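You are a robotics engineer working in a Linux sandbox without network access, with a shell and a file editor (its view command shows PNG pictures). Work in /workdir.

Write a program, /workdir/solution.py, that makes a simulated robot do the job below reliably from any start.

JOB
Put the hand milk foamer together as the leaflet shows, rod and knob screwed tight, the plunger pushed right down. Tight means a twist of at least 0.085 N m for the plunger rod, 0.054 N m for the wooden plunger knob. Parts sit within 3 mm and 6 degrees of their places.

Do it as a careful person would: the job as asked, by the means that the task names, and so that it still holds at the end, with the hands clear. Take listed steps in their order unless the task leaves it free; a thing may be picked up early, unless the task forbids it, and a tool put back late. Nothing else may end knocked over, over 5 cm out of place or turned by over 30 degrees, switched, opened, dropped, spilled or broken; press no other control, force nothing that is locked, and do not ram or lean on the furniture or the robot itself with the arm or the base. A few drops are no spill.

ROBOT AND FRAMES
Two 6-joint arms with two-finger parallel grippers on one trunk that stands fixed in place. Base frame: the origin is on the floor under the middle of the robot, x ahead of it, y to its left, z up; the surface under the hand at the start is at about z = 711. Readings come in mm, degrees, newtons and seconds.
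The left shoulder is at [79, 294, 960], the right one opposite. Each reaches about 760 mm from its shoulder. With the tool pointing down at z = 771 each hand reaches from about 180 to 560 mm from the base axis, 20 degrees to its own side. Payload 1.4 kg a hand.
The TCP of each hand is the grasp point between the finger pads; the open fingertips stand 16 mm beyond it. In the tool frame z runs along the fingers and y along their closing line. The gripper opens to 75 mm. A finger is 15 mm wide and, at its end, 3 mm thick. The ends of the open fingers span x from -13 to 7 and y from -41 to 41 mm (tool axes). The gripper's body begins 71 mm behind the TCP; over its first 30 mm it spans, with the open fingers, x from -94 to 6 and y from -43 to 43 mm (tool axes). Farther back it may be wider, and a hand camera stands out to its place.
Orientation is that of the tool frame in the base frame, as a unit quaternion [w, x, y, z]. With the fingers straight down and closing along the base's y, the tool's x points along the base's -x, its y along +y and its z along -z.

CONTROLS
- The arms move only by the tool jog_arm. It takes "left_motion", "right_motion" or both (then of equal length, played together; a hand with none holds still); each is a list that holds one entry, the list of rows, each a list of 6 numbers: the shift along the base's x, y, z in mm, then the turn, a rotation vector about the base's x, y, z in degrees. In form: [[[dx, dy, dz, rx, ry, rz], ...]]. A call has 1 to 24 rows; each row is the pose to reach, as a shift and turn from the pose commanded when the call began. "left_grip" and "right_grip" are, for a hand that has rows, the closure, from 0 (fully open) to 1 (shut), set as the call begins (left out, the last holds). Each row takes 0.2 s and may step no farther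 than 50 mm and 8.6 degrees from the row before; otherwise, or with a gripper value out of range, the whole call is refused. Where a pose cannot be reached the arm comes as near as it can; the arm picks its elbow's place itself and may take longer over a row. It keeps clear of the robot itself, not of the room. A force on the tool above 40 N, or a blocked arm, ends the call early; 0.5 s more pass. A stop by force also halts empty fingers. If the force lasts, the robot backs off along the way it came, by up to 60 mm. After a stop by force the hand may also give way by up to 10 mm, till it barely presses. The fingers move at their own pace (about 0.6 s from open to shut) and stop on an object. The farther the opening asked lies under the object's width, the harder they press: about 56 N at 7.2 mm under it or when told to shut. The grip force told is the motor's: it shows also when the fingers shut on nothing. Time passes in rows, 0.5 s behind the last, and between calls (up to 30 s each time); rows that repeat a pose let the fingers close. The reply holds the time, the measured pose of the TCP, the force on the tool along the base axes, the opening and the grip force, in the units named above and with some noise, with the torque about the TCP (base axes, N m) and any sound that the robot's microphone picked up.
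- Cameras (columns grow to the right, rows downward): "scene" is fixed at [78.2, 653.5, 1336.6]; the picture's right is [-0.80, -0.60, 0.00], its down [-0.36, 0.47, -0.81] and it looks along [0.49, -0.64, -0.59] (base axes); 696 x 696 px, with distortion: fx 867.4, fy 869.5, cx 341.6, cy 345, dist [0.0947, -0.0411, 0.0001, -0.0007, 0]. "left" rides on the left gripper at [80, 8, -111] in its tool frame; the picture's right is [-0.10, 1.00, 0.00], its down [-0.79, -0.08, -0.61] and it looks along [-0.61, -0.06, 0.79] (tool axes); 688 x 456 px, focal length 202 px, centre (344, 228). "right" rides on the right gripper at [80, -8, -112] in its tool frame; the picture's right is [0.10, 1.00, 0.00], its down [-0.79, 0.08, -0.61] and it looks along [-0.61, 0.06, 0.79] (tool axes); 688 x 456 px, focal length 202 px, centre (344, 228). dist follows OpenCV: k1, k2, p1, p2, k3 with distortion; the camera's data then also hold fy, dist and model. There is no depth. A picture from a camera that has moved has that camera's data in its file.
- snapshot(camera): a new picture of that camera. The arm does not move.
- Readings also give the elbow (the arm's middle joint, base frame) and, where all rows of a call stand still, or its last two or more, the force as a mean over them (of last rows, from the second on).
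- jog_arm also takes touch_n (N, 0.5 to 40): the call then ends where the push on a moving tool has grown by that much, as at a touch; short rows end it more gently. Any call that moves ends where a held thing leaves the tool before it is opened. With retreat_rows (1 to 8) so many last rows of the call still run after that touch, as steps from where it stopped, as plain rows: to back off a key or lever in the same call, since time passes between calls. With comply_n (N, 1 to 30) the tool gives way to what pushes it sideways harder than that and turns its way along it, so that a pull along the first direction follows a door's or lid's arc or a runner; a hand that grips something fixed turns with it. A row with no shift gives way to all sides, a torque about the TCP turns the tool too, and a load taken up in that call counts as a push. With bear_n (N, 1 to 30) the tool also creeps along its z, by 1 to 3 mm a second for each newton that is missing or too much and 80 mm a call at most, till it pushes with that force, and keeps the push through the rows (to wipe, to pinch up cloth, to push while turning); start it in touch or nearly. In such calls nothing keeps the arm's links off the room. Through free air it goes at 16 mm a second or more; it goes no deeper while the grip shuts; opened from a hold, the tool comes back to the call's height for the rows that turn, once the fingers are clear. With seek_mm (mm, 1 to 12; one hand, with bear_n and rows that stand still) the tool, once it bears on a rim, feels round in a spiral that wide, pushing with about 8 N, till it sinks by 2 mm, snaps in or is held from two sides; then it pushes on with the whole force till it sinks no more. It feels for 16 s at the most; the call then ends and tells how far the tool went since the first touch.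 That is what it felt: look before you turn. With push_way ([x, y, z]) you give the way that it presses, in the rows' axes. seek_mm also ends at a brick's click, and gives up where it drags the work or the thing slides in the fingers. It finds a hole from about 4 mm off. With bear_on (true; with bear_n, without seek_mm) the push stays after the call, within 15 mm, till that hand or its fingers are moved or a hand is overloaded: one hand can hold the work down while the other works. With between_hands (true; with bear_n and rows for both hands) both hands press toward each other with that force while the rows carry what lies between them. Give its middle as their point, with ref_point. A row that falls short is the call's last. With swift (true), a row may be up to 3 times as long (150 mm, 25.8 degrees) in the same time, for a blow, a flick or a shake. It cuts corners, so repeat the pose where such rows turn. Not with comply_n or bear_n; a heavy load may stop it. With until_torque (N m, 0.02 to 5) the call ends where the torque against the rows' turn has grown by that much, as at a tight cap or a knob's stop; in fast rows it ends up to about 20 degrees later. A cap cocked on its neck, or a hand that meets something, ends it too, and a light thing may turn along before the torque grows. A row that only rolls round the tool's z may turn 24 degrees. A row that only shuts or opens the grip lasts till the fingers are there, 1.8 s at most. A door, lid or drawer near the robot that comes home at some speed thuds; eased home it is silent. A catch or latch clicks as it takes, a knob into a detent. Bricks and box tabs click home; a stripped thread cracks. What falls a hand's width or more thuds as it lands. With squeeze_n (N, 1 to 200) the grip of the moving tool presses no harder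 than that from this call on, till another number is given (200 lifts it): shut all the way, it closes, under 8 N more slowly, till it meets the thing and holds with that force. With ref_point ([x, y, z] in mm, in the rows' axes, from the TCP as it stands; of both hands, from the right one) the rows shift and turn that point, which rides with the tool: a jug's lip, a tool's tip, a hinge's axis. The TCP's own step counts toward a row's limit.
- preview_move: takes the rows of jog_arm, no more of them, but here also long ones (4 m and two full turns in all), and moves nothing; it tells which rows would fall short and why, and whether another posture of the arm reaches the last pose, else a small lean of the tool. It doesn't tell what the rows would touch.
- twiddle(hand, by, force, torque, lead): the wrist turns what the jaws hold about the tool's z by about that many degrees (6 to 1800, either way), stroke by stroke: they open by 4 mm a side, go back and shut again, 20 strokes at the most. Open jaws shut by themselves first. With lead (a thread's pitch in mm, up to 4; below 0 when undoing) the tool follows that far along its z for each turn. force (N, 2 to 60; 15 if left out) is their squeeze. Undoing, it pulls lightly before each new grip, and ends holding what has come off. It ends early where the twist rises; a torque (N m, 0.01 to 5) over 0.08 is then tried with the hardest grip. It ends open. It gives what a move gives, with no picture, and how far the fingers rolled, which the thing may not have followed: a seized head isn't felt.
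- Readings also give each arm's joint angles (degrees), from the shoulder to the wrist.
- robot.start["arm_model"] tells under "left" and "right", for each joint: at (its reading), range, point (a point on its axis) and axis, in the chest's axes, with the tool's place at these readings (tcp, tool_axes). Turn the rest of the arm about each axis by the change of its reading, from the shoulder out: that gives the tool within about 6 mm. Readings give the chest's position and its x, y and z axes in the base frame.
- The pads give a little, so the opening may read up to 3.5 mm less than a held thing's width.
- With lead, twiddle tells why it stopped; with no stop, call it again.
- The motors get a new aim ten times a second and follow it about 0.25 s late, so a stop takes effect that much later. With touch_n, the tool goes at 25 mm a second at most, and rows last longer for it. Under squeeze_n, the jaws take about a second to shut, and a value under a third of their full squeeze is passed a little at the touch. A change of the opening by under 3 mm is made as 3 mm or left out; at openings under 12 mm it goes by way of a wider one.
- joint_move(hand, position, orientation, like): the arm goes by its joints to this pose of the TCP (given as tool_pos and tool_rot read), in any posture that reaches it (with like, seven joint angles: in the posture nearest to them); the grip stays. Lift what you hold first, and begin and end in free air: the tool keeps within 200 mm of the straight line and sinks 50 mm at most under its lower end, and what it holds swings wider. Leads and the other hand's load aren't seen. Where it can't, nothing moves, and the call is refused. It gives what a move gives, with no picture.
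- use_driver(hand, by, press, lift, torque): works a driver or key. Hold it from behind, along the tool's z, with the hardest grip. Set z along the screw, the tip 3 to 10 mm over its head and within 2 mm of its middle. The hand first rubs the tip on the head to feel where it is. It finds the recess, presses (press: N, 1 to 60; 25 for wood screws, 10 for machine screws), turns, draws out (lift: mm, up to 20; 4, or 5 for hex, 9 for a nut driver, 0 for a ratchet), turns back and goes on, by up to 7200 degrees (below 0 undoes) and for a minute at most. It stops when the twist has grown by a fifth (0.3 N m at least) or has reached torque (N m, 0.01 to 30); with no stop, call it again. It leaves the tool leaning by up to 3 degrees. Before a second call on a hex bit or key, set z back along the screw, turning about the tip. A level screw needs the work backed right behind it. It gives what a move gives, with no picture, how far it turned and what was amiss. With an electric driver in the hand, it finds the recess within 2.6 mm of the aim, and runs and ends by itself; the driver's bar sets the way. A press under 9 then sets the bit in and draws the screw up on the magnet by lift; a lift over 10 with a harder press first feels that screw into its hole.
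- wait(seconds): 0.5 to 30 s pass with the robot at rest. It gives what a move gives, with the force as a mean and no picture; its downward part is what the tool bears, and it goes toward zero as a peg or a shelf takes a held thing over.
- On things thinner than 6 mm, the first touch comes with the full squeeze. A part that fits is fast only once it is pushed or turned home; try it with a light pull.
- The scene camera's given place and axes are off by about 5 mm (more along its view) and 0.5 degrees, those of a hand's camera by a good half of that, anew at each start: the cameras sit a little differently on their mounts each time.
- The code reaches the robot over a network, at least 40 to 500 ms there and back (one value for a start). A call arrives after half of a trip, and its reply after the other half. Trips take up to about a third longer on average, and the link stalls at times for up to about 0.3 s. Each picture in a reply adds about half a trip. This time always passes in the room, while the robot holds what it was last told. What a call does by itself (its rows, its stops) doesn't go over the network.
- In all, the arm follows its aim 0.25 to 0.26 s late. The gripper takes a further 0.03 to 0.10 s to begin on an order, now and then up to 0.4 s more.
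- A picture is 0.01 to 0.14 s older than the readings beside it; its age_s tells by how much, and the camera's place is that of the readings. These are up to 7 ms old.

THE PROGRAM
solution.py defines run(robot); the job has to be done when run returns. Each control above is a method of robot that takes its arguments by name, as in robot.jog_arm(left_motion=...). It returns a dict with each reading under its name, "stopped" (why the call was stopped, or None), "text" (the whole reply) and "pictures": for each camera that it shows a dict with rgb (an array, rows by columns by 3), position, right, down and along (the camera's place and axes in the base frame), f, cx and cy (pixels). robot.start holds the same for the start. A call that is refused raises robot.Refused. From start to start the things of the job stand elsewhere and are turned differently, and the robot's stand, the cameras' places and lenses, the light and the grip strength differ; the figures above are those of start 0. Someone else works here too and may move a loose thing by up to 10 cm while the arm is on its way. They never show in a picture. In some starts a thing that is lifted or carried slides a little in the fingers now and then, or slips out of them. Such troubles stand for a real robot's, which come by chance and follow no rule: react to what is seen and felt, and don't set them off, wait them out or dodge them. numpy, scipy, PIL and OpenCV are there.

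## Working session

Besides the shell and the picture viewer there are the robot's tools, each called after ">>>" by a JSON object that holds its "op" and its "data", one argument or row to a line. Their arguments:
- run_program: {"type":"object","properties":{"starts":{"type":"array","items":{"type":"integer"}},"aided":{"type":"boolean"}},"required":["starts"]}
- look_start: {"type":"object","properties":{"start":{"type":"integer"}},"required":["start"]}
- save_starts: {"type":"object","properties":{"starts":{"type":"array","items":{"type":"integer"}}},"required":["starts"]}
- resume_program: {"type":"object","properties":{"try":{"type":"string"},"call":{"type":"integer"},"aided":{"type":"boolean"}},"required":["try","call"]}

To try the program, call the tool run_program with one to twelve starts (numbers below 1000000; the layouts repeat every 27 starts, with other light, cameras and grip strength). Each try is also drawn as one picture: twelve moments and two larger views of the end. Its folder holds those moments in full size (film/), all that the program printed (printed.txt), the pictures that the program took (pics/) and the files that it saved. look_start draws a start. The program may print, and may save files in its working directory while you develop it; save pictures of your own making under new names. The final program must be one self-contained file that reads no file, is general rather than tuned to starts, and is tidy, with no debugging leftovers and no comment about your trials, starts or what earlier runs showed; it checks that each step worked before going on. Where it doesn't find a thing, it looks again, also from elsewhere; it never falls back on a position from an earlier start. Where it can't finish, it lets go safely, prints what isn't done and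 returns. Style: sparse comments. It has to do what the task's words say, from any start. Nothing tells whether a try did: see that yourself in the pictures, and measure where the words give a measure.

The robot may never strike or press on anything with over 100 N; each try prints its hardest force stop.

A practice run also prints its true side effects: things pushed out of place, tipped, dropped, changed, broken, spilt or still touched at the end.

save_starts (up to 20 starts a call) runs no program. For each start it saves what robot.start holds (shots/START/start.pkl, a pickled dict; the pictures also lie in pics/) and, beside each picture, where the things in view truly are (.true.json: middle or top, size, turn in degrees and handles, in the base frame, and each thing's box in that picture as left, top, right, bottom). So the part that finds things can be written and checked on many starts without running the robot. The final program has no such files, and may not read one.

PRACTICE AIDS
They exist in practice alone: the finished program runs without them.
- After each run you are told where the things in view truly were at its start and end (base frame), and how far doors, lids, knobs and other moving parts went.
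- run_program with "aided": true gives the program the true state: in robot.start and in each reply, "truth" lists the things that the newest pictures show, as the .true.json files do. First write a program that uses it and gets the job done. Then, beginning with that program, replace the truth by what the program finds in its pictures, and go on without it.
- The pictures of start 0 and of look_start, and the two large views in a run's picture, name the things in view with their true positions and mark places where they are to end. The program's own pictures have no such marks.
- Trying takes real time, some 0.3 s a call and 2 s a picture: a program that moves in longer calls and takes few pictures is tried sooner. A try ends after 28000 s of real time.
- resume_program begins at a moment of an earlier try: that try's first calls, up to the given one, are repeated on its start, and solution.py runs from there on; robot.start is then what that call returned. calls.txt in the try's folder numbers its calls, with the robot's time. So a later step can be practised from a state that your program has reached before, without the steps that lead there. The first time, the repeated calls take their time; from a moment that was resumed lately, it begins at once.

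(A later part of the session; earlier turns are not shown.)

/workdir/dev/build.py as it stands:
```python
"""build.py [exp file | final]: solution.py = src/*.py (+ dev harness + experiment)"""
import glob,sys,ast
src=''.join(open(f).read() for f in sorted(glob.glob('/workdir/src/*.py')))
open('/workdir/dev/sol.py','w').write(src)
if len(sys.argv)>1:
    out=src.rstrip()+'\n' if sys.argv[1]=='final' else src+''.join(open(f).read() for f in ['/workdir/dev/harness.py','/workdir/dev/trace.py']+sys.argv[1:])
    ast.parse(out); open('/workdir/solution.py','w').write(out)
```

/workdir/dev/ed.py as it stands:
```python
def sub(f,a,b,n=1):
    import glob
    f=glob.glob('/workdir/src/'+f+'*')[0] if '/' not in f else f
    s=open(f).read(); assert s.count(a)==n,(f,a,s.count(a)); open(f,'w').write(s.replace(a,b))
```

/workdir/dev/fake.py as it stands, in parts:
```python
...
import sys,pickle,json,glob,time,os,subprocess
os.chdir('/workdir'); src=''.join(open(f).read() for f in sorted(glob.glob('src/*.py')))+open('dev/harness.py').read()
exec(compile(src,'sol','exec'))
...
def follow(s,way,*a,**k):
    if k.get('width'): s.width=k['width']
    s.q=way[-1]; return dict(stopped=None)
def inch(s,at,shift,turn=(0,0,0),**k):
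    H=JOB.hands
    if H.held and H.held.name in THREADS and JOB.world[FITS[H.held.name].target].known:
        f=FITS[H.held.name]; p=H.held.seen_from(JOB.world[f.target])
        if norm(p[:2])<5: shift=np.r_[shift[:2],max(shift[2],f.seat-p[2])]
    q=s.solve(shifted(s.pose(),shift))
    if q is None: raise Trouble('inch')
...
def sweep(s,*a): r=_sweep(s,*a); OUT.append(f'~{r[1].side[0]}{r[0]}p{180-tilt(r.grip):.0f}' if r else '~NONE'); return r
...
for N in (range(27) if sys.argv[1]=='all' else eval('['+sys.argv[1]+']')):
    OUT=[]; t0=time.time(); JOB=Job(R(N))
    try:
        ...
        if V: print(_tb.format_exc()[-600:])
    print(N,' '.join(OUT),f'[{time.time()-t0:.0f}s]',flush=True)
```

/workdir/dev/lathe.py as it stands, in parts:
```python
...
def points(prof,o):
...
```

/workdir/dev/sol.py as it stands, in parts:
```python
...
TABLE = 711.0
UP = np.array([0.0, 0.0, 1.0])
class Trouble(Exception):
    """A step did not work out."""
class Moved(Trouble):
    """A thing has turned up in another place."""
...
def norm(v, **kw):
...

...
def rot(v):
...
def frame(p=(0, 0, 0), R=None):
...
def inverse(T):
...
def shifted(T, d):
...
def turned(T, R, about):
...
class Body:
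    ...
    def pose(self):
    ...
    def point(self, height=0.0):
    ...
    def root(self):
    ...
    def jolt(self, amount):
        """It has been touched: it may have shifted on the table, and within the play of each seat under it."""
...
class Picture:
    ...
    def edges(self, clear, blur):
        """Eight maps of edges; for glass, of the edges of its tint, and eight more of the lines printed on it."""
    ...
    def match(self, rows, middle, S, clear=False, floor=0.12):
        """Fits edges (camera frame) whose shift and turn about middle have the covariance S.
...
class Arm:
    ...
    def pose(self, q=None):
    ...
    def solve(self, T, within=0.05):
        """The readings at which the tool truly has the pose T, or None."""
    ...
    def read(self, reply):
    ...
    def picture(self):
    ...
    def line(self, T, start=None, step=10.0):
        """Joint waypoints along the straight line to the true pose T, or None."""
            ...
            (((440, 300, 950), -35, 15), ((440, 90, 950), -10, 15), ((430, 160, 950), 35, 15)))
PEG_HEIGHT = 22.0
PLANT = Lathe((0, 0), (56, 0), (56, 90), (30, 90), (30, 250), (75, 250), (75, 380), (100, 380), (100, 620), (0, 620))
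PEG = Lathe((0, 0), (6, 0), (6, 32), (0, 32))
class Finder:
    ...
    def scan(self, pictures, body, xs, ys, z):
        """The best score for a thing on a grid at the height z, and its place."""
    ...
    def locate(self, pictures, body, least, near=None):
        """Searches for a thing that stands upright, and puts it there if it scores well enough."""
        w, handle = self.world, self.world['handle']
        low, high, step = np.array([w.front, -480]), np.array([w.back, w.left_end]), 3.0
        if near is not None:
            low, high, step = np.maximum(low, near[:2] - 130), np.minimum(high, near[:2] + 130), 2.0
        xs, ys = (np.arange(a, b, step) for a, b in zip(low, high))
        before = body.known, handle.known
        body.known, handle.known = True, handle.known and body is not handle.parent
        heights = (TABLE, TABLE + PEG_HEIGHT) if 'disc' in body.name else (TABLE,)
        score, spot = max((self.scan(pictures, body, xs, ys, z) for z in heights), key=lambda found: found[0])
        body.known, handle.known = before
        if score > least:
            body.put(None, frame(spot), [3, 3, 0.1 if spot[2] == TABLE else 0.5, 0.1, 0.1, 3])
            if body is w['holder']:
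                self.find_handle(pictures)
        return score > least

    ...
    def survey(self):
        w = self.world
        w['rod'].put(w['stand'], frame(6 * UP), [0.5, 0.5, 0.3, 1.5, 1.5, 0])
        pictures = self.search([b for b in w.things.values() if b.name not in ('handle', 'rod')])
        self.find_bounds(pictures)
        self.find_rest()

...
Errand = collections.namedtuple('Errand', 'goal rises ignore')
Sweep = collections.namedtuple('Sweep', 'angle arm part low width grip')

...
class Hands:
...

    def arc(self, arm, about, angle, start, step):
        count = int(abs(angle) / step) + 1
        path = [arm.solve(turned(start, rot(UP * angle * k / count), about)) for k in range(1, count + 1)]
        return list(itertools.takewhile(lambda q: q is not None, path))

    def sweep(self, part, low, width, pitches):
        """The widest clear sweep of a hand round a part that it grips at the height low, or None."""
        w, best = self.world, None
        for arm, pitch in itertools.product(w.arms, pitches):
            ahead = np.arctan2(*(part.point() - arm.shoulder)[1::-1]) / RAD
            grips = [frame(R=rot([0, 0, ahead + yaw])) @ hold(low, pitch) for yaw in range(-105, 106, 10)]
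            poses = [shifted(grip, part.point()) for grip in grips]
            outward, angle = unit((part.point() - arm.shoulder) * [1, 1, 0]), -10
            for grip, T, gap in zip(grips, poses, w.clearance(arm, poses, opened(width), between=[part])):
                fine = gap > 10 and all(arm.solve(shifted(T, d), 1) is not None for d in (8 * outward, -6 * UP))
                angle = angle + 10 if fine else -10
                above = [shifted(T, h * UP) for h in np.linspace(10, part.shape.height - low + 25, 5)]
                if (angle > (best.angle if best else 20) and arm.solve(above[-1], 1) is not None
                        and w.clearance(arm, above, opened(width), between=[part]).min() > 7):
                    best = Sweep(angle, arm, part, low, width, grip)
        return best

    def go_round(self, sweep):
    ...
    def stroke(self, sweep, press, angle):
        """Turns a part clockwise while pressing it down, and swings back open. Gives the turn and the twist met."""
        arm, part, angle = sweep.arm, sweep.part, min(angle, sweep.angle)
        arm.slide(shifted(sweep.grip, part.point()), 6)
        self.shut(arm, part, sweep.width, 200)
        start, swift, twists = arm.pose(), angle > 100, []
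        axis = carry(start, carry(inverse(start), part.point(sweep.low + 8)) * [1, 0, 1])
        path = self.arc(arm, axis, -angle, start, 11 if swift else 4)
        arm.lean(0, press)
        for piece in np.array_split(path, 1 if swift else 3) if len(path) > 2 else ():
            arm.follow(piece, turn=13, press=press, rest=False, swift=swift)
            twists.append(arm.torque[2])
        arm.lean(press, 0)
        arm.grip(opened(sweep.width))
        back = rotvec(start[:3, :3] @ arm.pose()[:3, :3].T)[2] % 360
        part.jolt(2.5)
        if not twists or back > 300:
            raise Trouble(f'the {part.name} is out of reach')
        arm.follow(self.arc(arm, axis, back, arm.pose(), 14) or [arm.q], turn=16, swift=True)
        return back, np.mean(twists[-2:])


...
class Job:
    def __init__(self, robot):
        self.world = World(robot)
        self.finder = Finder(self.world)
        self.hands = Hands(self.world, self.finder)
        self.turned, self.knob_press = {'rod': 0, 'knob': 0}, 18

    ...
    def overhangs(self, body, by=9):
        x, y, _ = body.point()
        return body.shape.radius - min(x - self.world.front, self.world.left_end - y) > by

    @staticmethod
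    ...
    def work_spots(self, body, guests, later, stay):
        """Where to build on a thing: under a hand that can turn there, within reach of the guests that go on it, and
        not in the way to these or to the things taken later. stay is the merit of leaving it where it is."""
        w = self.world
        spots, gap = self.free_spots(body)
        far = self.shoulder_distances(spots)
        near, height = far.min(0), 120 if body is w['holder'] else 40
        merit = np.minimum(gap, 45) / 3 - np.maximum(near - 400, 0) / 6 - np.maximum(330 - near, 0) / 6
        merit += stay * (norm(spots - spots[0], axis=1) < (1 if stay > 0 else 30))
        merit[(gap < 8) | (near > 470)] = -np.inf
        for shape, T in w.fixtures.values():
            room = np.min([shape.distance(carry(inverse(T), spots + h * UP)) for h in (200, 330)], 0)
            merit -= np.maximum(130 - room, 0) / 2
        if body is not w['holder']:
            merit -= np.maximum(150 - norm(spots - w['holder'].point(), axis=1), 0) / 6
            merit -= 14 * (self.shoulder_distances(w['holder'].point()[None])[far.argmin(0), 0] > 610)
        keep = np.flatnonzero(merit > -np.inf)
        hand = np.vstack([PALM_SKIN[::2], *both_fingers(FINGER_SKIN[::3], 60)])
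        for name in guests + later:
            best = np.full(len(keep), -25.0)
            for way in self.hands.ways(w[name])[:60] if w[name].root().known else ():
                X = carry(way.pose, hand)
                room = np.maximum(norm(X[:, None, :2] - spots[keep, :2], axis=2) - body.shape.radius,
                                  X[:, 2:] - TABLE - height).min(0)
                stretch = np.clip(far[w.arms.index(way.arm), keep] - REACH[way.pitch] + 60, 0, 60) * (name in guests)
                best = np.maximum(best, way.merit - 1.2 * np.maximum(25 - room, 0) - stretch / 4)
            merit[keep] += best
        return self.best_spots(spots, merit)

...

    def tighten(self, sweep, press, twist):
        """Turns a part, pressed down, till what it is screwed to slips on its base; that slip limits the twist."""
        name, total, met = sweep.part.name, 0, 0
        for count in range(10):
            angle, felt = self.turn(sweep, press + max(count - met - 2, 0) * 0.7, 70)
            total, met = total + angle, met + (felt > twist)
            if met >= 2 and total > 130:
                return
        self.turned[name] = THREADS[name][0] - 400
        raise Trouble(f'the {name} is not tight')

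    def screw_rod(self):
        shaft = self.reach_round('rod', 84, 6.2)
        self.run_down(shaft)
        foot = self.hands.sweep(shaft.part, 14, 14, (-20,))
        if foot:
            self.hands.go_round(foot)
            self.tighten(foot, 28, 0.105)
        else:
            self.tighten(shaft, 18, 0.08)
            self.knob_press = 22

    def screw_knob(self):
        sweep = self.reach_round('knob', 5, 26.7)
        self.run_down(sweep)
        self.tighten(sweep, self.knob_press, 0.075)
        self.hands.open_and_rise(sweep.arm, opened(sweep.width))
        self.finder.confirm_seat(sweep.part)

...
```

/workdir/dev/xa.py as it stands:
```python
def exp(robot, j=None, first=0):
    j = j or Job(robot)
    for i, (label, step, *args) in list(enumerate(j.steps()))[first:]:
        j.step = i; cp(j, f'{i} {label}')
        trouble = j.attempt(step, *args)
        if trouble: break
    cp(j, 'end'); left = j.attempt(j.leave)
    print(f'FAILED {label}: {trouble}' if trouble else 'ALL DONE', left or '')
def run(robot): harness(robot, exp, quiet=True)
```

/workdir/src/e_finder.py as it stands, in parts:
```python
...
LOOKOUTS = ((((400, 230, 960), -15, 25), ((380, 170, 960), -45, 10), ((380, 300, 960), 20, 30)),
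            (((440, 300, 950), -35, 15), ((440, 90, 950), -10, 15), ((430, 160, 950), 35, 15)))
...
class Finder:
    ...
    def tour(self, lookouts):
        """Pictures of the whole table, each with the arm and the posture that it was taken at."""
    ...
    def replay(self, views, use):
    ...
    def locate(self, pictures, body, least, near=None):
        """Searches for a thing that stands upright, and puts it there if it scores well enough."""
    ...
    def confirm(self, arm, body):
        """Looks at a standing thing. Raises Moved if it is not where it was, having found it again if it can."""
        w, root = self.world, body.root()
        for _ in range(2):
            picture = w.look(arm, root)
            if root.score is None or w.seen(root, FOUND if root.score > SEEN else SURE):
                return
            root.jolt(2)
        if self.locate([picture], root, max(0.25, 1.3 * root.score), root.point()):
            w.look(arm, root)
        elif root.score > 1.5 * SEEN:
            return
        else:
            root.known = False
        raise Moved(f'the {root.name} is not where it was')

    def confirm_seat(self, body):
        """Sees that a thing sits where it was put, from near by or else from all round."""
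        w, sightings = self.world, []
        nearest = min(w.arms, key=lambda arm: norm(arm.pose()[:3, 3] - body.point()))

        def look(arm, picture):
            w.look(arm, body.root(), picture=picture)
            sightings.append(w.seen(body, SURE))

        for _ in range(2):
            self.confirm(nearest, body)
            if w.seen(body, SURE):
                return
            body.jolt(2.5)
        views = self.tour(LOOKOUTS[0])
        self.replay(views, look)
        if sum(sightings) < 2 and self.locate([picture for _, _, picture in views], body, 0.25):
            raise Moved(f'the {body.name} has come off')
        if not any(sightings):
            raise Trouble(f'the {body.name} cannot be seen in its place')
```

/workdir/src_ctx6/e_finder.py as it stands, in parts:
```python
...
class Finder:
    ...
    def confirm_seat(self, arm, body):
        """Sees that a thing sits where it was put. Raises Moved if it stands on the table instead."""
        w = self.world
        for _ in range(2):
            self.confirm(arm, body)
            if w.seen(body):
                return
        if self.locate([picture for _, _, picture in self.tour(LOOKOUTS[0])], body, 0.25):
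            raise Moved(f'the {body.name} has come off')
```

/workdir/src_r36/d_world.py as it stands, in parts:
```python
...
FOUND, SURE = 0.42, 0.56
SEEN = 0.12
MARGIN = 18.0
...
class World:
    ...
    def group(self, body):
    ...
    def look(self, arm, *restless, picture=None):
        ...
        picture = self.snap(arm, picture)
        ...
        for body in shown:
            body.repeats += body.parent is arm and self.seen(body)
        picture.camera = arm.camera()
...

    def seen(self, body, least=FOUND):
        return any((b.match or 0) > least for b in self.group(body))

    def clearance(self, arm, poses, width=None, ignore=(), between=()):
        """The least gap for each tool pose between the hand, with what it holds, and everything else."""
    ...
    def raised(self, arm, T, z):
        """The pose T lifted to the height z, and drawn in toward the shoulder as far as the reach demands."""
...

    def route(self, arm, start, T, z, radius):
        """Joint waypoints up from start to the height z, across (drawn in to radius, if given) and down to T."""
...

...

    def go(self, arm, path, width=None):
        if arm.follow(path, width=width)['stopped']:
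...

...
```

```bash
cd /workdir && python3 - <<'E'
exec(open('dev/ed.py').read())
s=open('src/d_world.py').read()
a=s.index('    def route(self'); b=s.index('    def go(self')
new='''    def inside(self, points):
        """How far points lie within the table's front and left edges."""
        return np.minimum(points[..., 0] - self.front, self.left_end - points[..., 1])

    def route(self, arm, start, T, z, lane):
        """Joint waypoints up from start to the height z, across (drawn in to x = lane) and down to T."""
        rising = z > start[2, 3] + 1
        a, b = self.raised(arm, start, z) if rising else start, self.raised(arm, T, z)
        if a is None or b is None:
            return None
        up, down, last = arm.line(a, start, 20) if rising else [arm.q], arm.line(T, b, 20), arm.solve(b)
        if up is None or down is None or last is None:
            return None
        low, high = sorted([a[:3, 3], b[:3, 3]], key=lambda point: point[2])
        turns = []
        for q in np.linspace(up[-1], last, 2 + int(abs(last[0] - up[-1][0]) / 7)):
            via = arm.pose(q)
            out = (via[:3, 3] - arm.shoulder) * [1, 1, 0]
            via = shifted(via, out * min(max((lane - arm.shoulder[0]) / out[0], 330 / norm(out)) - 1, 0))
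            if self.group(arm):
                via[2, 3] = np.clip(high[2] + 130 - 1.2 * norm((via[:3, 3] - high)[:2]), low[2], high[2])
            turns.append(arm.solve(via, 0.3))
            if turns[-1] is None:
                return None
        return up, [up[-1], *turns, last], down

    def plan(self, arm, T, floor=TABLE, width=None):
        """Joint waypoints to the true pose T by the lowest clear way above the floor, or None.
        A load is kept over the table where that can be done."""
        start, best = arm.pose(), (-np.inf, None)
        ends = np.minimum(self.clearance(arm, [start, T], width) - 3, MARGIN)
        low, high = sorted([start[2, 3], T[2, 3]])
        heights = np.arange(max(low, floor), max(high + 80, TABLE + 330), 24)
        for z, lane in itertools.product(heights, self.front + np.array([500, 80, 35, -30, -100])):
            route = self.route(arm, start, T, z, lane)
            if route is None:
                continue
            up, turns, down = route
            across = [arm.pose(q) for a, b in zip(turns, turns[1:])
                      for q in np.linspace(a, b, int(np.abs((b - a) * [4, 3, 3, 2, 2, 1]).max() / 6) + 2)[1:]]
            along = np.cumsum(norm(np.diff([P[:3, 3] for P in across[:1] + across], axis=0), axis=1) + 1)
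            need = np.minimum(MARGIN, np.minimum(ends[0] + along / 3, ends[1] + (along[-1] - along) / 3))
            poses = np.array([arm.pose(q) for q in up] + across + [arm.pose(q) for q in down])
            gap = self.clearance(arm, poses, width)
            spare = np.min(gap - np.r_[[ends[0]] * len(up), need, [ends[1]] * len(down)])
            for load in self.group(arm)[:1]:
                inside = self.inside((poses @ inverse(start) @ load.pose())[:, :3, 3])
                spare = min(spare, 0) + min(inside.min() + 8 - min(30, inside[0], inside[-1]), 0) / 20
            if spare > best[0] and gap.min() > min(4, *ends):
                best = spare, up + turns[1:] + down
            if spare >= 0:
                break
        return best[1]

'''
open('src/d_world.py','w').write(s[:a]+new+s[b:])
sub('g_','''        x, y, _ = body.point()
        return body.shape.radius - min(x - self.world.front, self.world.left_end - y) > by
''','''        return body.shape.radius - self.world.inside(body.point()) > by
''')
sub('g_','''        merit += stay *''','''        merit -= np.maximum(body.shape.radius + 16 - w.inside(spots), 0) / 3
        merit += stay *''')
s=open('src/e_finder.py').read()
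a=s.index('    def confirm_seat')
open('src/e_finder.py','w').write(s[:a]+'''    def confirm_seat(self, body):
        """Sees that a thing sits where it was put; if that is in doubt, also that it stands nowhere else."""
        w, sightings = self.world, []
        nearest = min(w.arms, key=lambda arm: norm(arm.pose()[:3, 3] - body.point()))

        def look(arm, picture):
            w.look(arm, picture=picture)
            sightings.append(w.match(body))

        for _ in range(2):
            self.confirm(nearest, body)
            sightings.append(w.match(body))
            if sightings[-1] > SURE:
                return
            body.jolt(2.5)
        views = self.tour(LOOKOUTS[0])
        self.replay(views, look)
        if sorted(sightings)[-2] < SURE and self.locate([picture for _, _, picture in views], body, 0.25):
            raise Moved(f'the {body.name} has come off')
        if max(sightings) < FOUND:
            raise Trouble(f'the {body.name} cannot be seen in its place')
''')
sub('d_','''    def seen(self, body, least=FOUND):
        return any((b.match or 0) > least for b in self.group(body))
''','''    def match(self, body):
        """How well a thing, or anything on it, was seen in the last picture."""
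        return max((b.match or 0 for b in self.group(body)), default=0)
''')
sub('d_','body.parent is arm and self.seen(body)','body.parent is arm and self.match(body) > FOUND')
sub('e_','w.seen(root, FOUND if root.score > SEEN else SURE)','w.match(root) > (FOUND if root.score > SEEN else SURE)')
sub('f_','if w.seen(body):','if w.match(body) > FOUND:')
# stroke drift
sub('f_',"Sweep = collections.namedtuple('Sweep', 'angle arm part low width grip')","Sweep = collections.namedtuple('Sweep', 'angle arm part low width grip home')")
sub('f_',"best = Sweep(angle, arm, part, low, width, grip)","best = Sweep(angle, arm, part, low, width, grip, part.point())")
sub('f_','''    def arc(self, arm, about, angle, start, step):
        count = int(abs(angle) / step) + 1
        path = [arm.solve(turned(start, rot(UP * angle * k / count), about)) for k in range(1, count + 1)]
''','''    def arc(self, arm, about, angle, step, shift=0):
        start, shares = arm.pose(), np.linspace(0, 1, int(abs(angle) / step) + 2)[1:]
        path = [arm.solve(shifted(turned(start, rot(UP * angle * t), about), shift * t)) for t in shares]
''')
sub('f_','''        path = self.arc(arm, axis, -angle, start, 11 if swift else 4)
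''','''        # The work tends to creep over the table, so each long stroke draws it back a little.
        homeward = (sweep.home - part.point()) * [1, 1, 0] * swift
        path = self.arc(arm, axis, -angle, 11 if swift else 4, homeward / max(3, norm(homeward) / 3))
''')
sub('f_','self.arc(arm, axis, back, arm.pose(), 14)','self.arc(arm, axis, back, 14)')
E
grep -n "seen(" src/* dev/trace.py dev/harness.py dev/fake.py
python3 - <<'E'
s=open('/workdir/dev/fake.py').read()
s=s.replace("""    if k.get('width'): s.width=k['width']
""","""    if k.get('width'): s.width=k['width']
    w=JOB.world
    if w.group(s) and len(way)>3:
        b=JOB.hands.held; L=inverse(s.pose())@b.pose(); qs=[s.q]+list(way)
        X=np.array([(s.pose(q)@L)[:3,3] for a,c in zip(qs,qs[1:]) for q in np.linspace(a,c,5)]); d=norm(np.diff(X,axis=0),axis=1); ins=np.minimum(X[1:,0]-w.front,w.left_end-X[1:,1])
        EXPO[:]+=[d.sum(),d@(ins<10),d@(X[1:,2]-TABLE>70),d@(X[1:,2]-TABLE>130)]
        if d@(ins<10)>20: OUT.append('EDGE%d'%ins.min())
""").replace("OUT=[]; t0","OUT=[]; EXPO=np.zeros(4); t0").replace("f'[{time.time()-t0:.0f}s]'","EXPO.round(),f'[{time.time()-t0:.0f}s]'").replace("open(f).read() for f in sorted(glob.glob('src/*.py'))","open(f).read() for f in sorted(glob.glob(os.environ.get('SRC','src')+'/*.py'))")
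open('/workdir/dev/fake.py','w').write(s)
E
(SRC=src_r36 python3 dev/fake.py 1,2,5,9,15,20,26 > /tmp/a.txt 2>&1 & python3 dev/fake.py 1,2,5,9,15,20,26 > /tmp/b.txt 2>&1; wait); cat /tmp/a.txt; echo; cat /tmp/b.txt
```

```text
1 holH:R45/32 >(471,-403) bea:L30/32 >(468,-27) bea:R15/34 EDGE-20 pla:R30/26 >(464,-270) bla:R30/21 spa:R30/30 red:R0/24 rod:R45/29 ~r210p0 ~r60p20 pla:R30/32 lid:L15/34 >(468,13) lid:R15/34 EDGE-36 kno:R15/34 ~r210p0 [4670.  222. 2817. 1145.] [24s]
2 holH:R30/32 >(421,-373) bea:L15/33 >(418,2) bea:R15/34 EDGE0 pla:R15/30 >(414,-258) bla:R0/30 spa:R0/33 red:R0/30 rod:R45/27 ~r210p0 ~r60p20 pla:R15/32 lid:R45/29 EDGE-57 kno:R15/34 EDGE3 ~r210p0 [4997.  470. 3425. 1008.] [29s]
5 holH:R45/32 >(421,-365) bea:L30/32 >(546,34) bea:R45/29 bla:L0/29 spa:L15/34 red:L30/26 rod:L45/29 ~l210p0 ~l60p20 pla:R45/29 EDGE-39 lid:L0/37 >(418,141) lid:R30/32 EDGE-55 kno:R15/34 ~r210p0 [4446.  483. 2972. 1333.] [27s]
9 holH:R45/32 EDGE-1 >(421,-425) bea:L30/32 >(418,4) bea:R15/33 EDGE-69 pla:R30/32 >(414,-274) bla:R0/31 spa:R30/32 red:R0/30 rod:R45/24 ~r210p0 ~r50p20 pla:R30/32 lid:R45/24 EDGE-57 kno:R0/28 ~r210p0 [5120.  846. 3692. 1066.] [28s]
15 holH:R45/31 EDGE7 >(421,-407) bea:L30/32 >(418,-1) bea:R15/34 bla:L30/26 spa:L0/35 red:R30/25 rod:L45/29 ~l210p0 ~l50p20 pla:R30/32 EDGE-25 lid:R45/25 EDGE-88 kno:R15/34 ~r210p0 [4799.  747. 2975. 1408.] [25s]
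20 holH:R45/29 >(421,-323) bea:L15/33 >(529,118) bea:R45/28 EDGE-3 pla:R0/29 >(414,-238) bla:R0/27 spa:L45/29 red:R0/29 rod:R30/32 ~r210p0 ~r60p20 pla:R15/32 lid:R45/29 EDGE-58 kno:R15/32 ~r210p0 [4701.  448. 2761.  932.] [27s]
26 holH:R45/12 EDGE-19 >(471,-329) bea:L30/32 >(468,46) bea:R30/31 pla:R45/24 >(464,-244) bla:R45/19 spa:R45/28 red:R0/29 rod:R45/27 ~r210p0 ~r60p20 pla:R30/32 lid:L0/36 >(468,87) lid:R30/32 EDGE-64 kno:R15/31 ~r210p0 [4874.  440. 3043.  907.] [25s]

1 holH:R45/32 >(479,-397) bea:L30/32 >(468,-27) bea:R15/34 pla:R30/26 >(464,-270) bla:R30/21 spa:R30/30 red:R0/24 rod:R45/29 ~r210p0 ~r60p20 pla:R30/32 lid:L15/34 >(468,13) lid:R15/34 kno:R15/34 ~r210p0 [4927.    0. 2150.  699.] [29s]
2 holH:R30/32 >(437,-373) bea:L15/33 >(418,2) bea:R15/34 pla:R15/30 >(414,-258) bla:R0/29 spa:R0/33 red:R0/30 rod:R45/27 ~r210p0 ~r60p20 pla:R30/32 lid:R45/29 kno:R15/34 ~r210p0 [4529.    0. 1572.  709.] [31s]
5 holH:R45/32 >(437,-359) bea:L30/32 >(546,34) bea:R45/29 bla:L0/29 spa:L15/34 red:L30/26 rod:L45/29 ~l210p0 ~l60p20 pla:R45/29 lid:L0/37 >(418,141) lid:R30/32 kno:R15/34 ~r210p0 [4532.    0. 2688.  666.] [29s]
9 holH:R45/32 >(421,-425) bea:L30/32 >(418,4) bea:R15/33 pla:R30/32 >(422,-274) bla:R0/31 spa:R30/32 red:R0/30 rod:R45/24 ~r210p0 ~r50p20 pla:R30/32 lid:R45/24 kno:R0/28 ~r210p0 [5307.    0. 3000.  709.] [32s]
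15 holH:R45/31 >(429,-383) bea:L30/32 >(418,-1) bea:R15/34 bla:L30/26 spa:L0/35 red:R15/24 rod:L45/29 ~l210p0 ~l50p20 pla:R30/32 lid:R45/25 kno:R45/28 ~r210p0 [4542.    0. 2767.  637.] [28s]
20 holH:R45/29 >(437,-347) bea:L15/33 >(529,118) bea:R45/28 pla:R0/32 >(414,-250) bla:R0/29 spa:R30/32 red:R0/29 rod:R30/32 ~r210p0 ~r60p20 pla:R30/32 lid:R45/29 kno:R15/32 ~r210p0 [4682.    0. 2489.  675.] [29s]
26 holH:R45/12 >(479,-329) bea:L30/32 >(468,46) bea:R30/31 pla:R45/25 >(464,-244) bla:R0/21 spa:R45/28 red:R0/29 rod:R45/27 ~r210p0 ~r60p20 pla:R30/32 lid:L0/36 >(468,87) lid:R30/32 kno:R15/31 ~r210p0 [4788.    0. 2481.  658.] [32s]
```

```bash
cd /workdir && python3 - <<'E'
exec(open('dev/ed.py').read())
sub('e_','''        heights = (TABLE, TABLE + PEG_HEIGHT) if 'disc' in body.name else (TABLE,)
        score, spot = max((self.scan(pictures, body, xs, ys, z) for z in heights), key=lambda found: found[0])
''','''        grids = [(xs, ys, TABLE)]
        if 'disc' in body.name:
            grids.append((xs, ys, TABLE + PEG_HEIGHT))
        if body is w['rod']:
            x, y, z = w['stand'].point(STAND_FLOOR)
            grids.append((x + np.arange(-6, 7, 2), y + np.arange(-6, 7, 2), z))
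        score, spot = max((self.scan(pictures, body, *grid) for grid in grids), key=lambda found: found[0])
''')
sub('e_','PEG_HEIGHT = 22.0\n','PEG_HEIGHT, STAND_FLOOR = 22.0, 6.0\n')
sub('e_',"frame(6 * UP)","frame(STAND_FLOOR * UP)")
sub('g_',"self.turned, self.knob_press = {'rod': 0, 'knob': 0}, 18","self.turned, self.rod_tight = {'rod': 0, 'knob': 0}, False")
sub('g_','''    def tighten(self, sweep, press, twist):
        """Turns a part, pressed down, till what it is screwed to slips on its base; that slip limits the twist."""''','''    def tighten(self, sweep, presses, twist):
        """Turns a part, pressed down, till what it is screwed to slips on its base; that slip limits the twist.
        The press grows within the given range for as long as the twist is not met."""''')
sub('g_',"press + max(count - met - 2, 0) * 0.7, 70)","np.interp(count - met, (2, 9), presses), 70)")
sub('g_','''        if foot:
            self.hands.go_round(foot)
            self.tighten(foot, 28, 0.105)
        else:
            self.tighten(shaft, 18, 0.08)
            self.knob_press = 22
''','''        if foot:
            self.hands.go_round(foot)
            self.tighten(foot, (28, 33), 0.105)
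            self.rod_tight = True
        else:
            # The fingers slip on the thin shaft; the rest of the twist comes later, through the knob.
            self.tighten(shaft, (18, 22), 0.045)
''')
sub('g_',"        self.tighten(sweep, self.knob_press, 0.075)\n","""        self.tighten(sweep, *(((18, 23), 0.075) if self.rod_tight else ((22, 25), 0.1)))
""")
E
python3 dev/fake.py 7,0 && python3 dev/build.py dev/xa.py && cp -r src src_r37
```

```text
7 hol:L45/18 >(471,-229) bea:L45/29 >(572,-3) bea:R45/28 bla:L0/30 spa:L30/32 red:L30/26 rod:L45/25 ~l210p0 ~l50p20 pla:R45/25 lid:L30/29 >(580,1) lid:R45/29 kno:R15/33 ~r210p0 [4155.    0. 1374.  612.] [24s]
0 holH:L30/32 >(469,182) bea:L15/34 bla:L0/30 spa:L0/35 red:L15/28 rod:L45/29 ~l210p0 ~l110p20 pla:L30/32 lid:L15/34 kno:L45/29 ~l210p0 [3870.    0. 2849. 1974.] [31s]
```

>>> {"op": "run_program", "data": {
  "starts": [123,161,162,163,167,169,171,173,183],
  "aided": true
}}

```text
start 123: the program ran to its end; ended at 1288 s after 756 calls; force stops 0; side effects: none; picture: runs/037_start123/film.png
truly, at the start (base frame, mm): copper beaker holder middle [540.0, 30.0, 758.0], turned 81.0 degrees; foamer beaker middle [569.0, 203.0, 768.0], turned -88.0 degrees; plunger foot plate middle [434.0, 83.0, 729.0], turned -28.0 degrees; black mesh disc middle [459.0, -95.0, 735.0], turned -87.0 degrees; blue spacer middle [509.0, 185.0, 716.0], turned -141.0 degrees; red mesh disc middle [464.0, -187.0, 735.0], turned -87.0 degrees; copper foamer lid middle [424.0, 256.0, 724.0], turned -140.0 degrees; plunger rod middle [565.0, -62.0, 783.0], turned -90.0 degrees; wooden plunger knob middle [436.0, -291.0, 723.0], turned 68.0 degrees; disc rest middle [462.0, -141.0, 726.0], turned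 -87.0 degrees; pebble middle [588.0, -150.0, 797.0], turned -4.0 degrees; bamboo plant middle [630.0, -187.0, 1018.0], turned -80.0 degrees; pebble middle [588.0, -210.0, 797.0], turned -70.0 degrees; pebble middle [610.0, -143.0, 798.0], turned -12.0 degrees; rod stand middle [565.0, -62.0, 722.0], turned -90.0 degrees; pebble middle [610.0, -218.0, 797.0], turned -75.0 degrees
truly, at the end (base frame, mm): copper beaker holder middle [435.0, -388.0, 758.0], turned 46.0 degrees; foamer beaker middle [422.0, -401.0, 774.0], turned -155.0 degrees; black mesh disc middle [421.0, -402.0, 732.0], turned 24.0 degrees; red mesh disc middle [422.0, -401.0, 747.0], turned -77.0 degrees; copper foamer lid middle [421.0, -401.0, 836.0], turned 150.0 degrees; plunger rod middle [422.0, -401.0, 816.0], turned -18.0 degrees; wooden plunger knob middle [422.0, -401.0, 887.0], turned 103.0 degrees; disc rest middle [461.0, -141.0, 726.0], turned -87.0 degrees; bamboo plant middle [630.0, -187.0, 1018.0], turned -80.0 degrees; pebble middle [588.0, -150.0, 797.0], turned -4.0 degrees; pebble middle [632.0, -210.0, 798.0], turned -47.0 degrees; pebble middle [610.0, -143.0, 798.0], turned -12.0 degrees; pebble middle [646.0, -192.0, 798.0], turned 54.0 degrees; pebble middle [632.0, -150.0, 798.0], turned -73.0 degrees; pebble middle [646.0, -169.0, 797.0], turned 15.0 degrees
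ALL DONE
real 2161 sim 1288.3 calls 756

start 161: the program ran to its end; ended at 2124 s after 1119 calls; force stops 0; side effects: none; picture: runs/037_start161/film.png
truly, at the start (base frame, mm): copper beaker holder middle [633.0, 48.0, 758.0], turned -65.0 degrees; foamer beaker middle [576.0, 207.0, 768.0], turned -121.0 degrees; plunger foot plate middle [488.0, 117.0, 729.0], turned -111.0 degrees; black mesh disc middle [486.0, -31.0, 735.0], turned -90.0 degrees; blue spacer middle [537.0, 35.0, 716.0], turned 59.0 degrees; red mesh disc middle [486.0, -123.0, 735.0], turned -90.0 degrees; copper foamer lid middle [486.0, 251.0, 724.0], turned -2.0 degrees; plunger rod middle [613.0, -61.0, 783.0], turned -89.0 degrees; wooden plunger knob middle [496.0, -188.0, 723.0], turned -88.0 degrees; disc rest middle [486.0, -77.0, 726.0], turned -90.0 degrees; rod stand middle [613.0, -61.0, 722.0], turned -89.0 degrees; pebble middle [638.0, -210.0, 797.0], turned -70.0 degrees
truly, at the end (base frame, mm): copper beaker holder middle [459.0, -345.0, 758.0], turned -119.0 degrees; foamer beaker middle [467.0, -330.0, 774.0], turned 177.0 degrees; red mesh disc middle [466.0, -331.0, 747.0], turned -72.0 degrees; copper foamer lid middle [466.0, -330.0, 836.0], turned -45.0 degrees; plunger rod middle [466.0, -331.0, 816.0], turned -18.0 degrees; wooden plunger knob middle [466.0, -331.0, 887.0], turned 77.0 degrees; pebble middle [624.0, -192.0, 798.0], turned 42.0 degrees; pebble middle [638.0, -210.0, 797.0], turned -70.0 degrees; pebble middle [624.0, -168.0, 798.0], turned -61.0 degrees; disc rest middle [482.0, -77.0, 726.0], turned -88.0 degrees; pebble middle [660.0, -217.0, 797.0], turned -75.0 degrees; bamboo plant middle [680.0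, -187.0, 1018.0], turned -80.0 degrees; pebble middle [638.0, -150.0, 797.0], turned -4.0 degrees
ALL DONE
real 2928 sim 2124.3 calls 1119

start 162: the program ran to its end; ended at 1067 s after 612 calls; force stops 0; side effects: none; picture: runs/037_start162/film.png
truly, at the start (base frame, mm): copper beaker holder middle [563.0, 164.0, 758.0], turned -8.0 degrees; foamer beaker middle [513.0, 299.0, 768.0], turned 4.0 degrees; plunger foot plate middle [420.0, 278.0, 729.0], turned 51.0 degrees; black mesh disc middle [422.0, 25.0, 735.0], turned -89.0 degrees; blue spacer middle [409.0, 109.0, 716.0], turned -12.0 degrees; red mesh disc middle [423.0, -67.0, 735.0], turned -89.0 degrees; copper foamer lid middle [520.0, 59.0, 724.0], turned -79.0 degrees; plunger rod middle [565.0, -12.0, 783.0], turned -90.0 degrees; wooden plunger knob middle [467.0, -151.0, 723.0], turned -9.0 degrees; disc rest middle [423.0, -21.0, 726.0], turned -89.0 degrees; pebble middle [588.0, -160.0, 797.0], turned -70.0 degrees; pebble middle [574.0, -142.0, 798.0], turned 42.0 degrees; pebble middle [610.0, -168.0, 797.0], turned -75.0 degrees; rod stand middle [565.0, -12.0, 722.0], turned -90.0 degrees; pebble middle [574.0, -119.0, 798.0], turned -61.0 degrees; pebble middle [632.0, -160.0, 798.0], turned -47.0 degrees
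truly, at the end (base frame, mm): copper beaker holder middle [477.0, 170.0, 758.0], turned -50.0 degrees; foamer beaker middle [466.0, 184.0, 774.0], turned -11.0 degrees; black mesh disc middle [465.0, 185.0, 732.0], turned 166.0 degrees; red mesh disc middle [466.0, 184.0, 747.0], turned 122.0 degrees; copper foamer lid middle [466.0, 185.0, 836.0], turned -68.0 degrees; plunger rod middle [465.0, 184.0, 816.0], turned 29.0 degrees; wooden plunger knob middle [465.0, 184.0, 887.0], turned 106.0 degrees; pebble middle [588.0, -160.0, 797.0], turned -70.0 degrees; pebble middle [574.0, -142.0, 798.0], turned 42.0 degrees; pebble middle [610.0, -168.0, 797.0], turned -75.0 degrees; pebble middle [574.0, -119.0, 798.0], turned -61.0 degrees; bamboo plant middle [630.0, -137.0, 1018.0], turned -80.0 degrees; pebble middle [632.0, -160.0, 798.0], turned -47.0 degrees; pebble middle [588.0, -100.0, 797.0], turned -4.0 degrees
ALL DONE
real 1707 sim 1067.3 calls 612

start 163: the program ran to its end; ended at 1553 s after 885 calls; force stops 0; side effects: none; picture: runs/037_start163/film.png
truly, at the start (base frame, mm): copper beaker holder middle [614.0, 17.0, 758.0], turned 145.0 degrees; foamer beaker middle [614.0, 177.0, 768.0], turned -34.0 degrees; plunger foot plate middle [496.0, 32.0, 729.0], turned 47.0 degrees; black mesh disc middle [504.0, -105.0, 735.0], turned -95.0 degrees; blue spacer middle [483.0, 118.0, 716.0], turned -5.0 degrees; red mesh disc middle [495.0, -197.0, 735.0], turned -95.0 degrees; copper foamer lid middle [510.0, 221.0, 724.0], turned -148.0 degrees; plunger rod middle [618.0, -87.0, 783.0], turned -79.0 degrees; wooden plunger knob middle [512.0, -292.0, 723.0], turned -7.0 degrees; disc rest middle [499.0, -151.0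, 726.0], turned -95.0 degrees; rod stand middle [618.0, -87.0, 722.0], turned -79.0 degrees
truly, at the end (base frame, mm): copper beaker holder middle [472.0, -380.0, 758.0], turned 98.0 degrees; foamer beaker middle [475.0, -398.0, 774.0], turned -113.0 degrees; red mesh disc middle [476.0, -397.0, 747.0], turned -62.0 degrees; copper foamer lid middle [475.0, -398.0, 836.0], turned 130.0 degrees; plunger rod middle [475.0, -397.0, 816.0], turned -103.0 degrees; wooden plunger knob middle [475.0, -397.0, 887.0], turned -73.0 degrees; disc rest middle [498.0, -152.0, 726.0], turned -95.0 degrees; pebble middle [624.0, -242.0, 798.0], turned 42.0 degrees; pebble middle [638.0, -260.0, 797.0], turned -70.0 degrees; pebble middle [624.0, -219.0, 798.0], turned -61.0 degrees; pebble middle [660.0, -268.0, 797.0], turned -75.0 degrees; bamboo plant middle [680.0, -237.0, 1018.0], turned -80.0 degrees; pebble middle [638.0, -200.0, 797.0], turned -4.0 degrees; pebble middle [682.0, -260.0, 798.0], turned -47.0 degrees
ALL DONE
real 2279 sim 1553.1 calls 885

start 167: the program ran to its end; ended at 1169 s after 660 calls; force stops 0; side effects: none; picture: runs/037_start167/film.png
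truly, at the start (base frame, mm): copper beaker holder middle [556.0, 39.0, 758.0], turned 90.0 degrees; foamer beaker middle [601.0, 218.0, 768.0], turned 103.0 degrees; plunger foot plate middle [447.0, 138.0, 729.0], turned 93.0 degrees; black mesh disc middle [445.0, 26.0, 735.0], turned -83.0 degrees; blue spacer middle [534.0, 124.0, 716.0], turned -84.0 degrees; red mesh disc middle [457.0, -65.0, 735.0], turned -83.0 degrees; copper foamer lid middle [477.0, 236.0, 724.0], turned 22.0 degrees; plunger rod middle [581.0, -60.0, 783.0], turned -89.0 degrees; wooden plunger knob middle [422.0, -247.0, 723.0], turned 105.0 degrees; disc rest middle [451.0, -19.0, 726.0], turned -83.0 degrees; rod stand middle [581.0, -60.0, 722.0], turned -89.0 degrees; pebble middle [574.0, -192.0, 798.0], turned 42.0 degrees; pebble middle [588.0, -210.0, 797.0], turned -70.0 degrees; pebble middle [610.0, -218.0, 797.0], turned -75.0 degrees; pebble middle [574.0, -169.0, 798.0], turned -61.0 degrees; bamboo plant middle [630.0, -187.0, 1018.0], turned -80.0 degrees
truly, at the end (base frame, mm): copper beaker holder middle [431.0, -142.0, 758.0], turned -1.0 degrees; foamer beaker middle [413.0, -142.0, 774.0], turned 55.0 degrees; black mesh disc middle [413.0, -143.0, 732.0], turned 69.0 degrees; red mesh disc middle [414.0, -143.0, 747.0], turned 64.0 degrees; copper foamer lid middle [413.0, -143.0, 836.0], turned -24.0 degrees; plunger rod middle [413.0, -143.0, 816.0], turned -11.0 degrees; wooden plunger knob middle [413.0, -143.0, 887.0], turned -165.0 degrees; pebble middle [574.0, -192.0, 798.0], turned 42.0 degrees; pebble middle [588.0, -210.0, 797.0], turned -70.0 degrees; pebble middle [574.0, -169.0, 798.0], turned -61.0 degrees; pebble middle [610.0, -218.0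, 797.0], turned -75.0 degrees; bamboo plant middle [630.0, -187.0, 1018.0], turned -80.0 degrees; pebble middle [588.0, -150.0, 797.0], turned -4.0 degrees; pebble middle [632.0, -210.0, 798.0], turned -47.0 degrees; pebble middle [610.0, -143.0, 798.0], turned -12.0 degrees; pebble middle [646.0, -192.0, 798.0], turned 54.0 degrees
ALL DONE
real 1857 sim 1168.7 calls 660

start 169: the program ran to its end; ended at 1409 s after 698 calls; force stops 0; side effects: none; picture: runs/037_start169/film.png
truly, at the start (base frame, mm): copper beaker holder middle [617.0, 137.0, 758.0], turned -4.0 degrees; foamer beaker middle [582.0, 250.0, 768.0], turned -125.0 degrees; plunger foot plate middle [481.0, 191.0, 729.0], turned 85.0 degrees; black mesh disc middle [479.0, 84.0, 735.0], turned -87.0 degrees; blue spacer middle [559.0, 64.0, 716.0], turned 146.0 degrees; red mesh disc middle [484.0, -8.0, 735.0], turned -87.0 degrees; copper foamer lid middle [478.0, 325.0, 724.0], turned 115.0 degrees; plunger rod middle [661.0, 56.0, 783.0], turned -102.0 degrees; wooden plunger knob middle [509.0, -135.0, 723.0], turned -80.0 degrees; disc rest middle [481.0, 38.0, 726.0], turned -87.0 degrees; pebble middle [624.0, -69.0, 798.0], turned -61.0 degrees; pebble middle [624.0, -92.0, 798.0], turned 42.0 degrees; pebble middle [638.0, -50.0, 797.0], turned -4.0 degrees; pebble middle [638.0, -110.0, 797.0], turned -70.0 degrees; bamboo plant middle [680.0, -87.0, 1018.0], turned -80.0 degrees; pebble middle [660.0, -43.0, 798.0], turned -12.0 degrees
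truly, at the end (base frame, mm): copper beaker holder middle [477.0, -236.0, 758.0], turned -44.0 degrees; foamer beaker middle [464.0, -223.0, 774.0], turned -144.0 degrees; red mesh disc middle [464.0, -222.0, 747.0], turned 64.0 degrees; copper foamer lid middle [464.0, -223.0, 836.0], turned 65.0 degrees; plunger rod middle [463.0, -222.0, 816.0], turned -18.0 degrees; wooden plunger knob middle [463.0, -222.0, 887.0], turned 30.0 degrees
ALL DONE
real 2101 sim 1409.3 calls 698

start 171: the program ran to its end; ended at 1395 s after 812 calls; force stops 0; side effects: none; picture: runs/037_start171/film.png
truly, at the start (base frame, mm): copper beaker holder middle [560.0, 89.0, 758.0], turned -57.0 degrees; foamer beaker middle [597.0, 217.0, 768.0], turned -173.0 degrees; plunger foot plate middle [450.0, 76.0, 729.0], turned 5.0 degrees; black mesh disc middle [456.0, -78.0, 735.0], turned -90.0 degrees; blue spacer middle [397.0, 166.0, 716.0], turned -34.0 degrees; red mesh disc middle [456.0, -170.0, 735.0], turned -90.0 degrees; copper foamer lid middle [474.0, 223.0, 724.0], turned -80.0 degrees; plunger rod middle [585.0, -61.0, 783.0], turned -91.0 degrees; wooden plunger knob middle [450.0, -349.0, 723.0], turned 130.0 degrees; disc rest middle [456.0, -124.0, 726.0], turned -90.0 degrees; pebble middle [574.0, -169.0, 798.0], turned -61.0 degrees; pebble middle [574.0, -192.0, 798.0], turned 42.0 degrees; pebble middle [588.0, -150.0, 797.0], turned -4.0 degrees; bamboo plant middle [630.0, -187.0, 1018.0], turned -80.0 degrees; pebble middle [588.0, -210.0, 797.0], turned -70.0 degrees; pebble middle [610.0, -143.0, 798.0], turned -12.0 degrees
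truly, at the end (base frame, mm): copper beaker holder middle [435.0, -280.0, 758.0], turned -45.0 degrees; foamer beaker middle [422.0, -268.0, 774.0], turned 106.0 degrees; red mesh disc middle [421.0, -269.0, 747.0], turned -119.0 degrees; copper foamer lid middle [421.0, -268.0, 836.0], turned -151.0 degrees; plunger rod middle [422.0, -269.0, 816.0], turned -78.0 degrees; pebble middle [588.0, -210.0, 797.0], turned -70.0 degrees; disc rest middle [455.0, -125.0, 726.0], turned -91.0 degrees; pebble middle [610.0, -218.0, 797.0], turned -75.0 degrees; bamboo plant middle [630.0, -187.0, 1018.0], turned -80.0 degrees; pebble middle [632.0, -210.0, 798.0], turned -47.0 degrees
ALL DONE
real 2095 sim 1395.0 calls 812

start 173: the program ran to its end; ended at 1432 s after 751 calls; force stops 0; side effects: none; picture: runs/037_start173/film.png
truly, at the start (base frame, mm): copper beaker holder middle [542.0, 257.0, 758.0], turned -151.0 degrees; foamer beaker middle [654.0, 352.0, 768.0], turned -11.0 degrees; plunger foot plate middle [605.0, 144.0, 729.0], turned 164.0 degrees; black mesh disc middle [484.0, 62.0, 735.0], turned -91.0 degrees; blue spacer middle [486.0, 161.0, 716.0], turned -50.0 degrees; red mesh disc middle [483.0, -30.0, 735.0], turned -91.0 degrees; copper foamer lid middle [534.0, 366.0, 724.0], turned -169.0 degrees; plunger rod middle [584.0, 41.0, 783.0], turned -93.0 degrees; wooden plunger knob middle [497.0, -169.0, 723.0], turned 122.0 degrees; pebble middle [638.0, -110.0, 797.0], turned -70.0 degrees; pebble middle [624.0, -92.0, 798.0], turned 42.0 degrees; disc rest middle [484.0, 16.0, 726.0], turned -91.0 degrees; pebble middle [660.0, -118.0, 797.0], turned -75.0 degrees
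truly, at the end (base frame, mm): copper beaker holder middle [478.0, 245.0, 758.0], turned -85.0 degrees; foamer beaker middle [477.0, 263.0, 774.0], turned -54.0 degrees; black mesh disc middle [477.0, 263.0, 732.0], turned -167.0 degrees; red mesh disc middle [477.0, 264.0, 747.0], turned -166.0 degrees; copper foamer lid middle [478.0, 264.0, 836.0], turned 160.0 degrees; plunger rod middle [477.0, 264.0, 816.0], turned 119.0 degrees; wooden plunger knob middle [477.0, 264.0, 887.0], turned -105.0 degrees
ALL DONE
real 2168 sim 1431.4 calls 751

start 183: the program ran to its end; ended at 1381 s after 809 calls; force stops 0; side effects: none; picture: runs/037_start183/film.png
truly, at the start (base frame, mm): copper beaker holder middle [501.0, -67.0, 758.0], turned -31.0 degrees; foamer beaker middle [507.0, 131.0, 768.0], turned -123.0 degrees; plunger foot plate middle [389.0, 17.0, 729.0], turned 157.0 degrees; black mesh disc middle [398.0, -131.0, 735.0], turned -90.0 degrees; blue spacer middle [347.0, -65.0, 716.0], turned -53.0 degrees; red mesh disc middle [398.0, -223.0, 735.0], turned -90.0 degrees; copper foamer lid middle [405.0, 157.0, 724.0], turned 126.0 degrees; plunger rod middle [515.0, -162.0, 783.0], turned -90.0 degrees; wooden plunger knob middle [368.0, -331.0, 723.0], turned -166.0 degrees; disc rest middle [398.0, -177.0, 726.0], turned -90.0 degrees; pebble middle [524.0, -292.0, 798.0], turned 42.0 degrees; bamboo plant middle [580.0, -287.0, 1018.0], turned -80.0 degrees; pebble middle [538.0, -310.0, 797.0], turned -70.0 degrees; pebble middle [560.0, -243.0, 798.0], turned -12.0 degrees; pebble middle [560.0, -318.0, 797.0], turned -75.0 degrees; pebble middle [582.0, -250.0, 798.0], turned -73.0 degrees
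truly, at the end (base frame, mm): copper beaker holder middle [382.0, -443.0, 758.0], turned -97.0 degrees; foamer beaker middle [383.0, -426.0, 774.0], turned 138.0 degrees; black mesh disc middle [382.0, -426.0, 732.0], turned -173.0 degrees; red mesh disc middle [383.0, -425.0, 747.0], turned -157.0 degrees; copper foamer lid middle [382.0, -426.0, 836.0], turned 49.0 degrees; plunger rod middle [382.0, -426.0, 816.0], turned -61.0 degrees; wooden plunger knob middle [382.0, -426.0, 887.0], turned -151.0 degrees; pebble middle [521.0, -297.0, 798.0], turned 50.0 degrees; pebble middle [518.0, -274.0, 798.0], turned -54.0 degrees; pebble middle [537.0, -314.0, 797.0], turned -62.0 degrees; bamboo plant middle [576.0, -286.0, 1018.0], turned -72.0 degrees; pebble middle [529.0, -254.0, 797.0], turned 4.0 degrees; pebble middle [560.0, -318.0, 797.0], turned -67.0 degrees; disc rest middle [398.0, -177.0, 726.0], turned -90.0 degrees; pebble middle [550.0, -244.0, 798.0], turned -4.0 degrees; pebble middle [581.0, -308.0, 798.0], turned -40.0 degrees
ALL DONE
real 2047 sim 1381.2 calls 809
```

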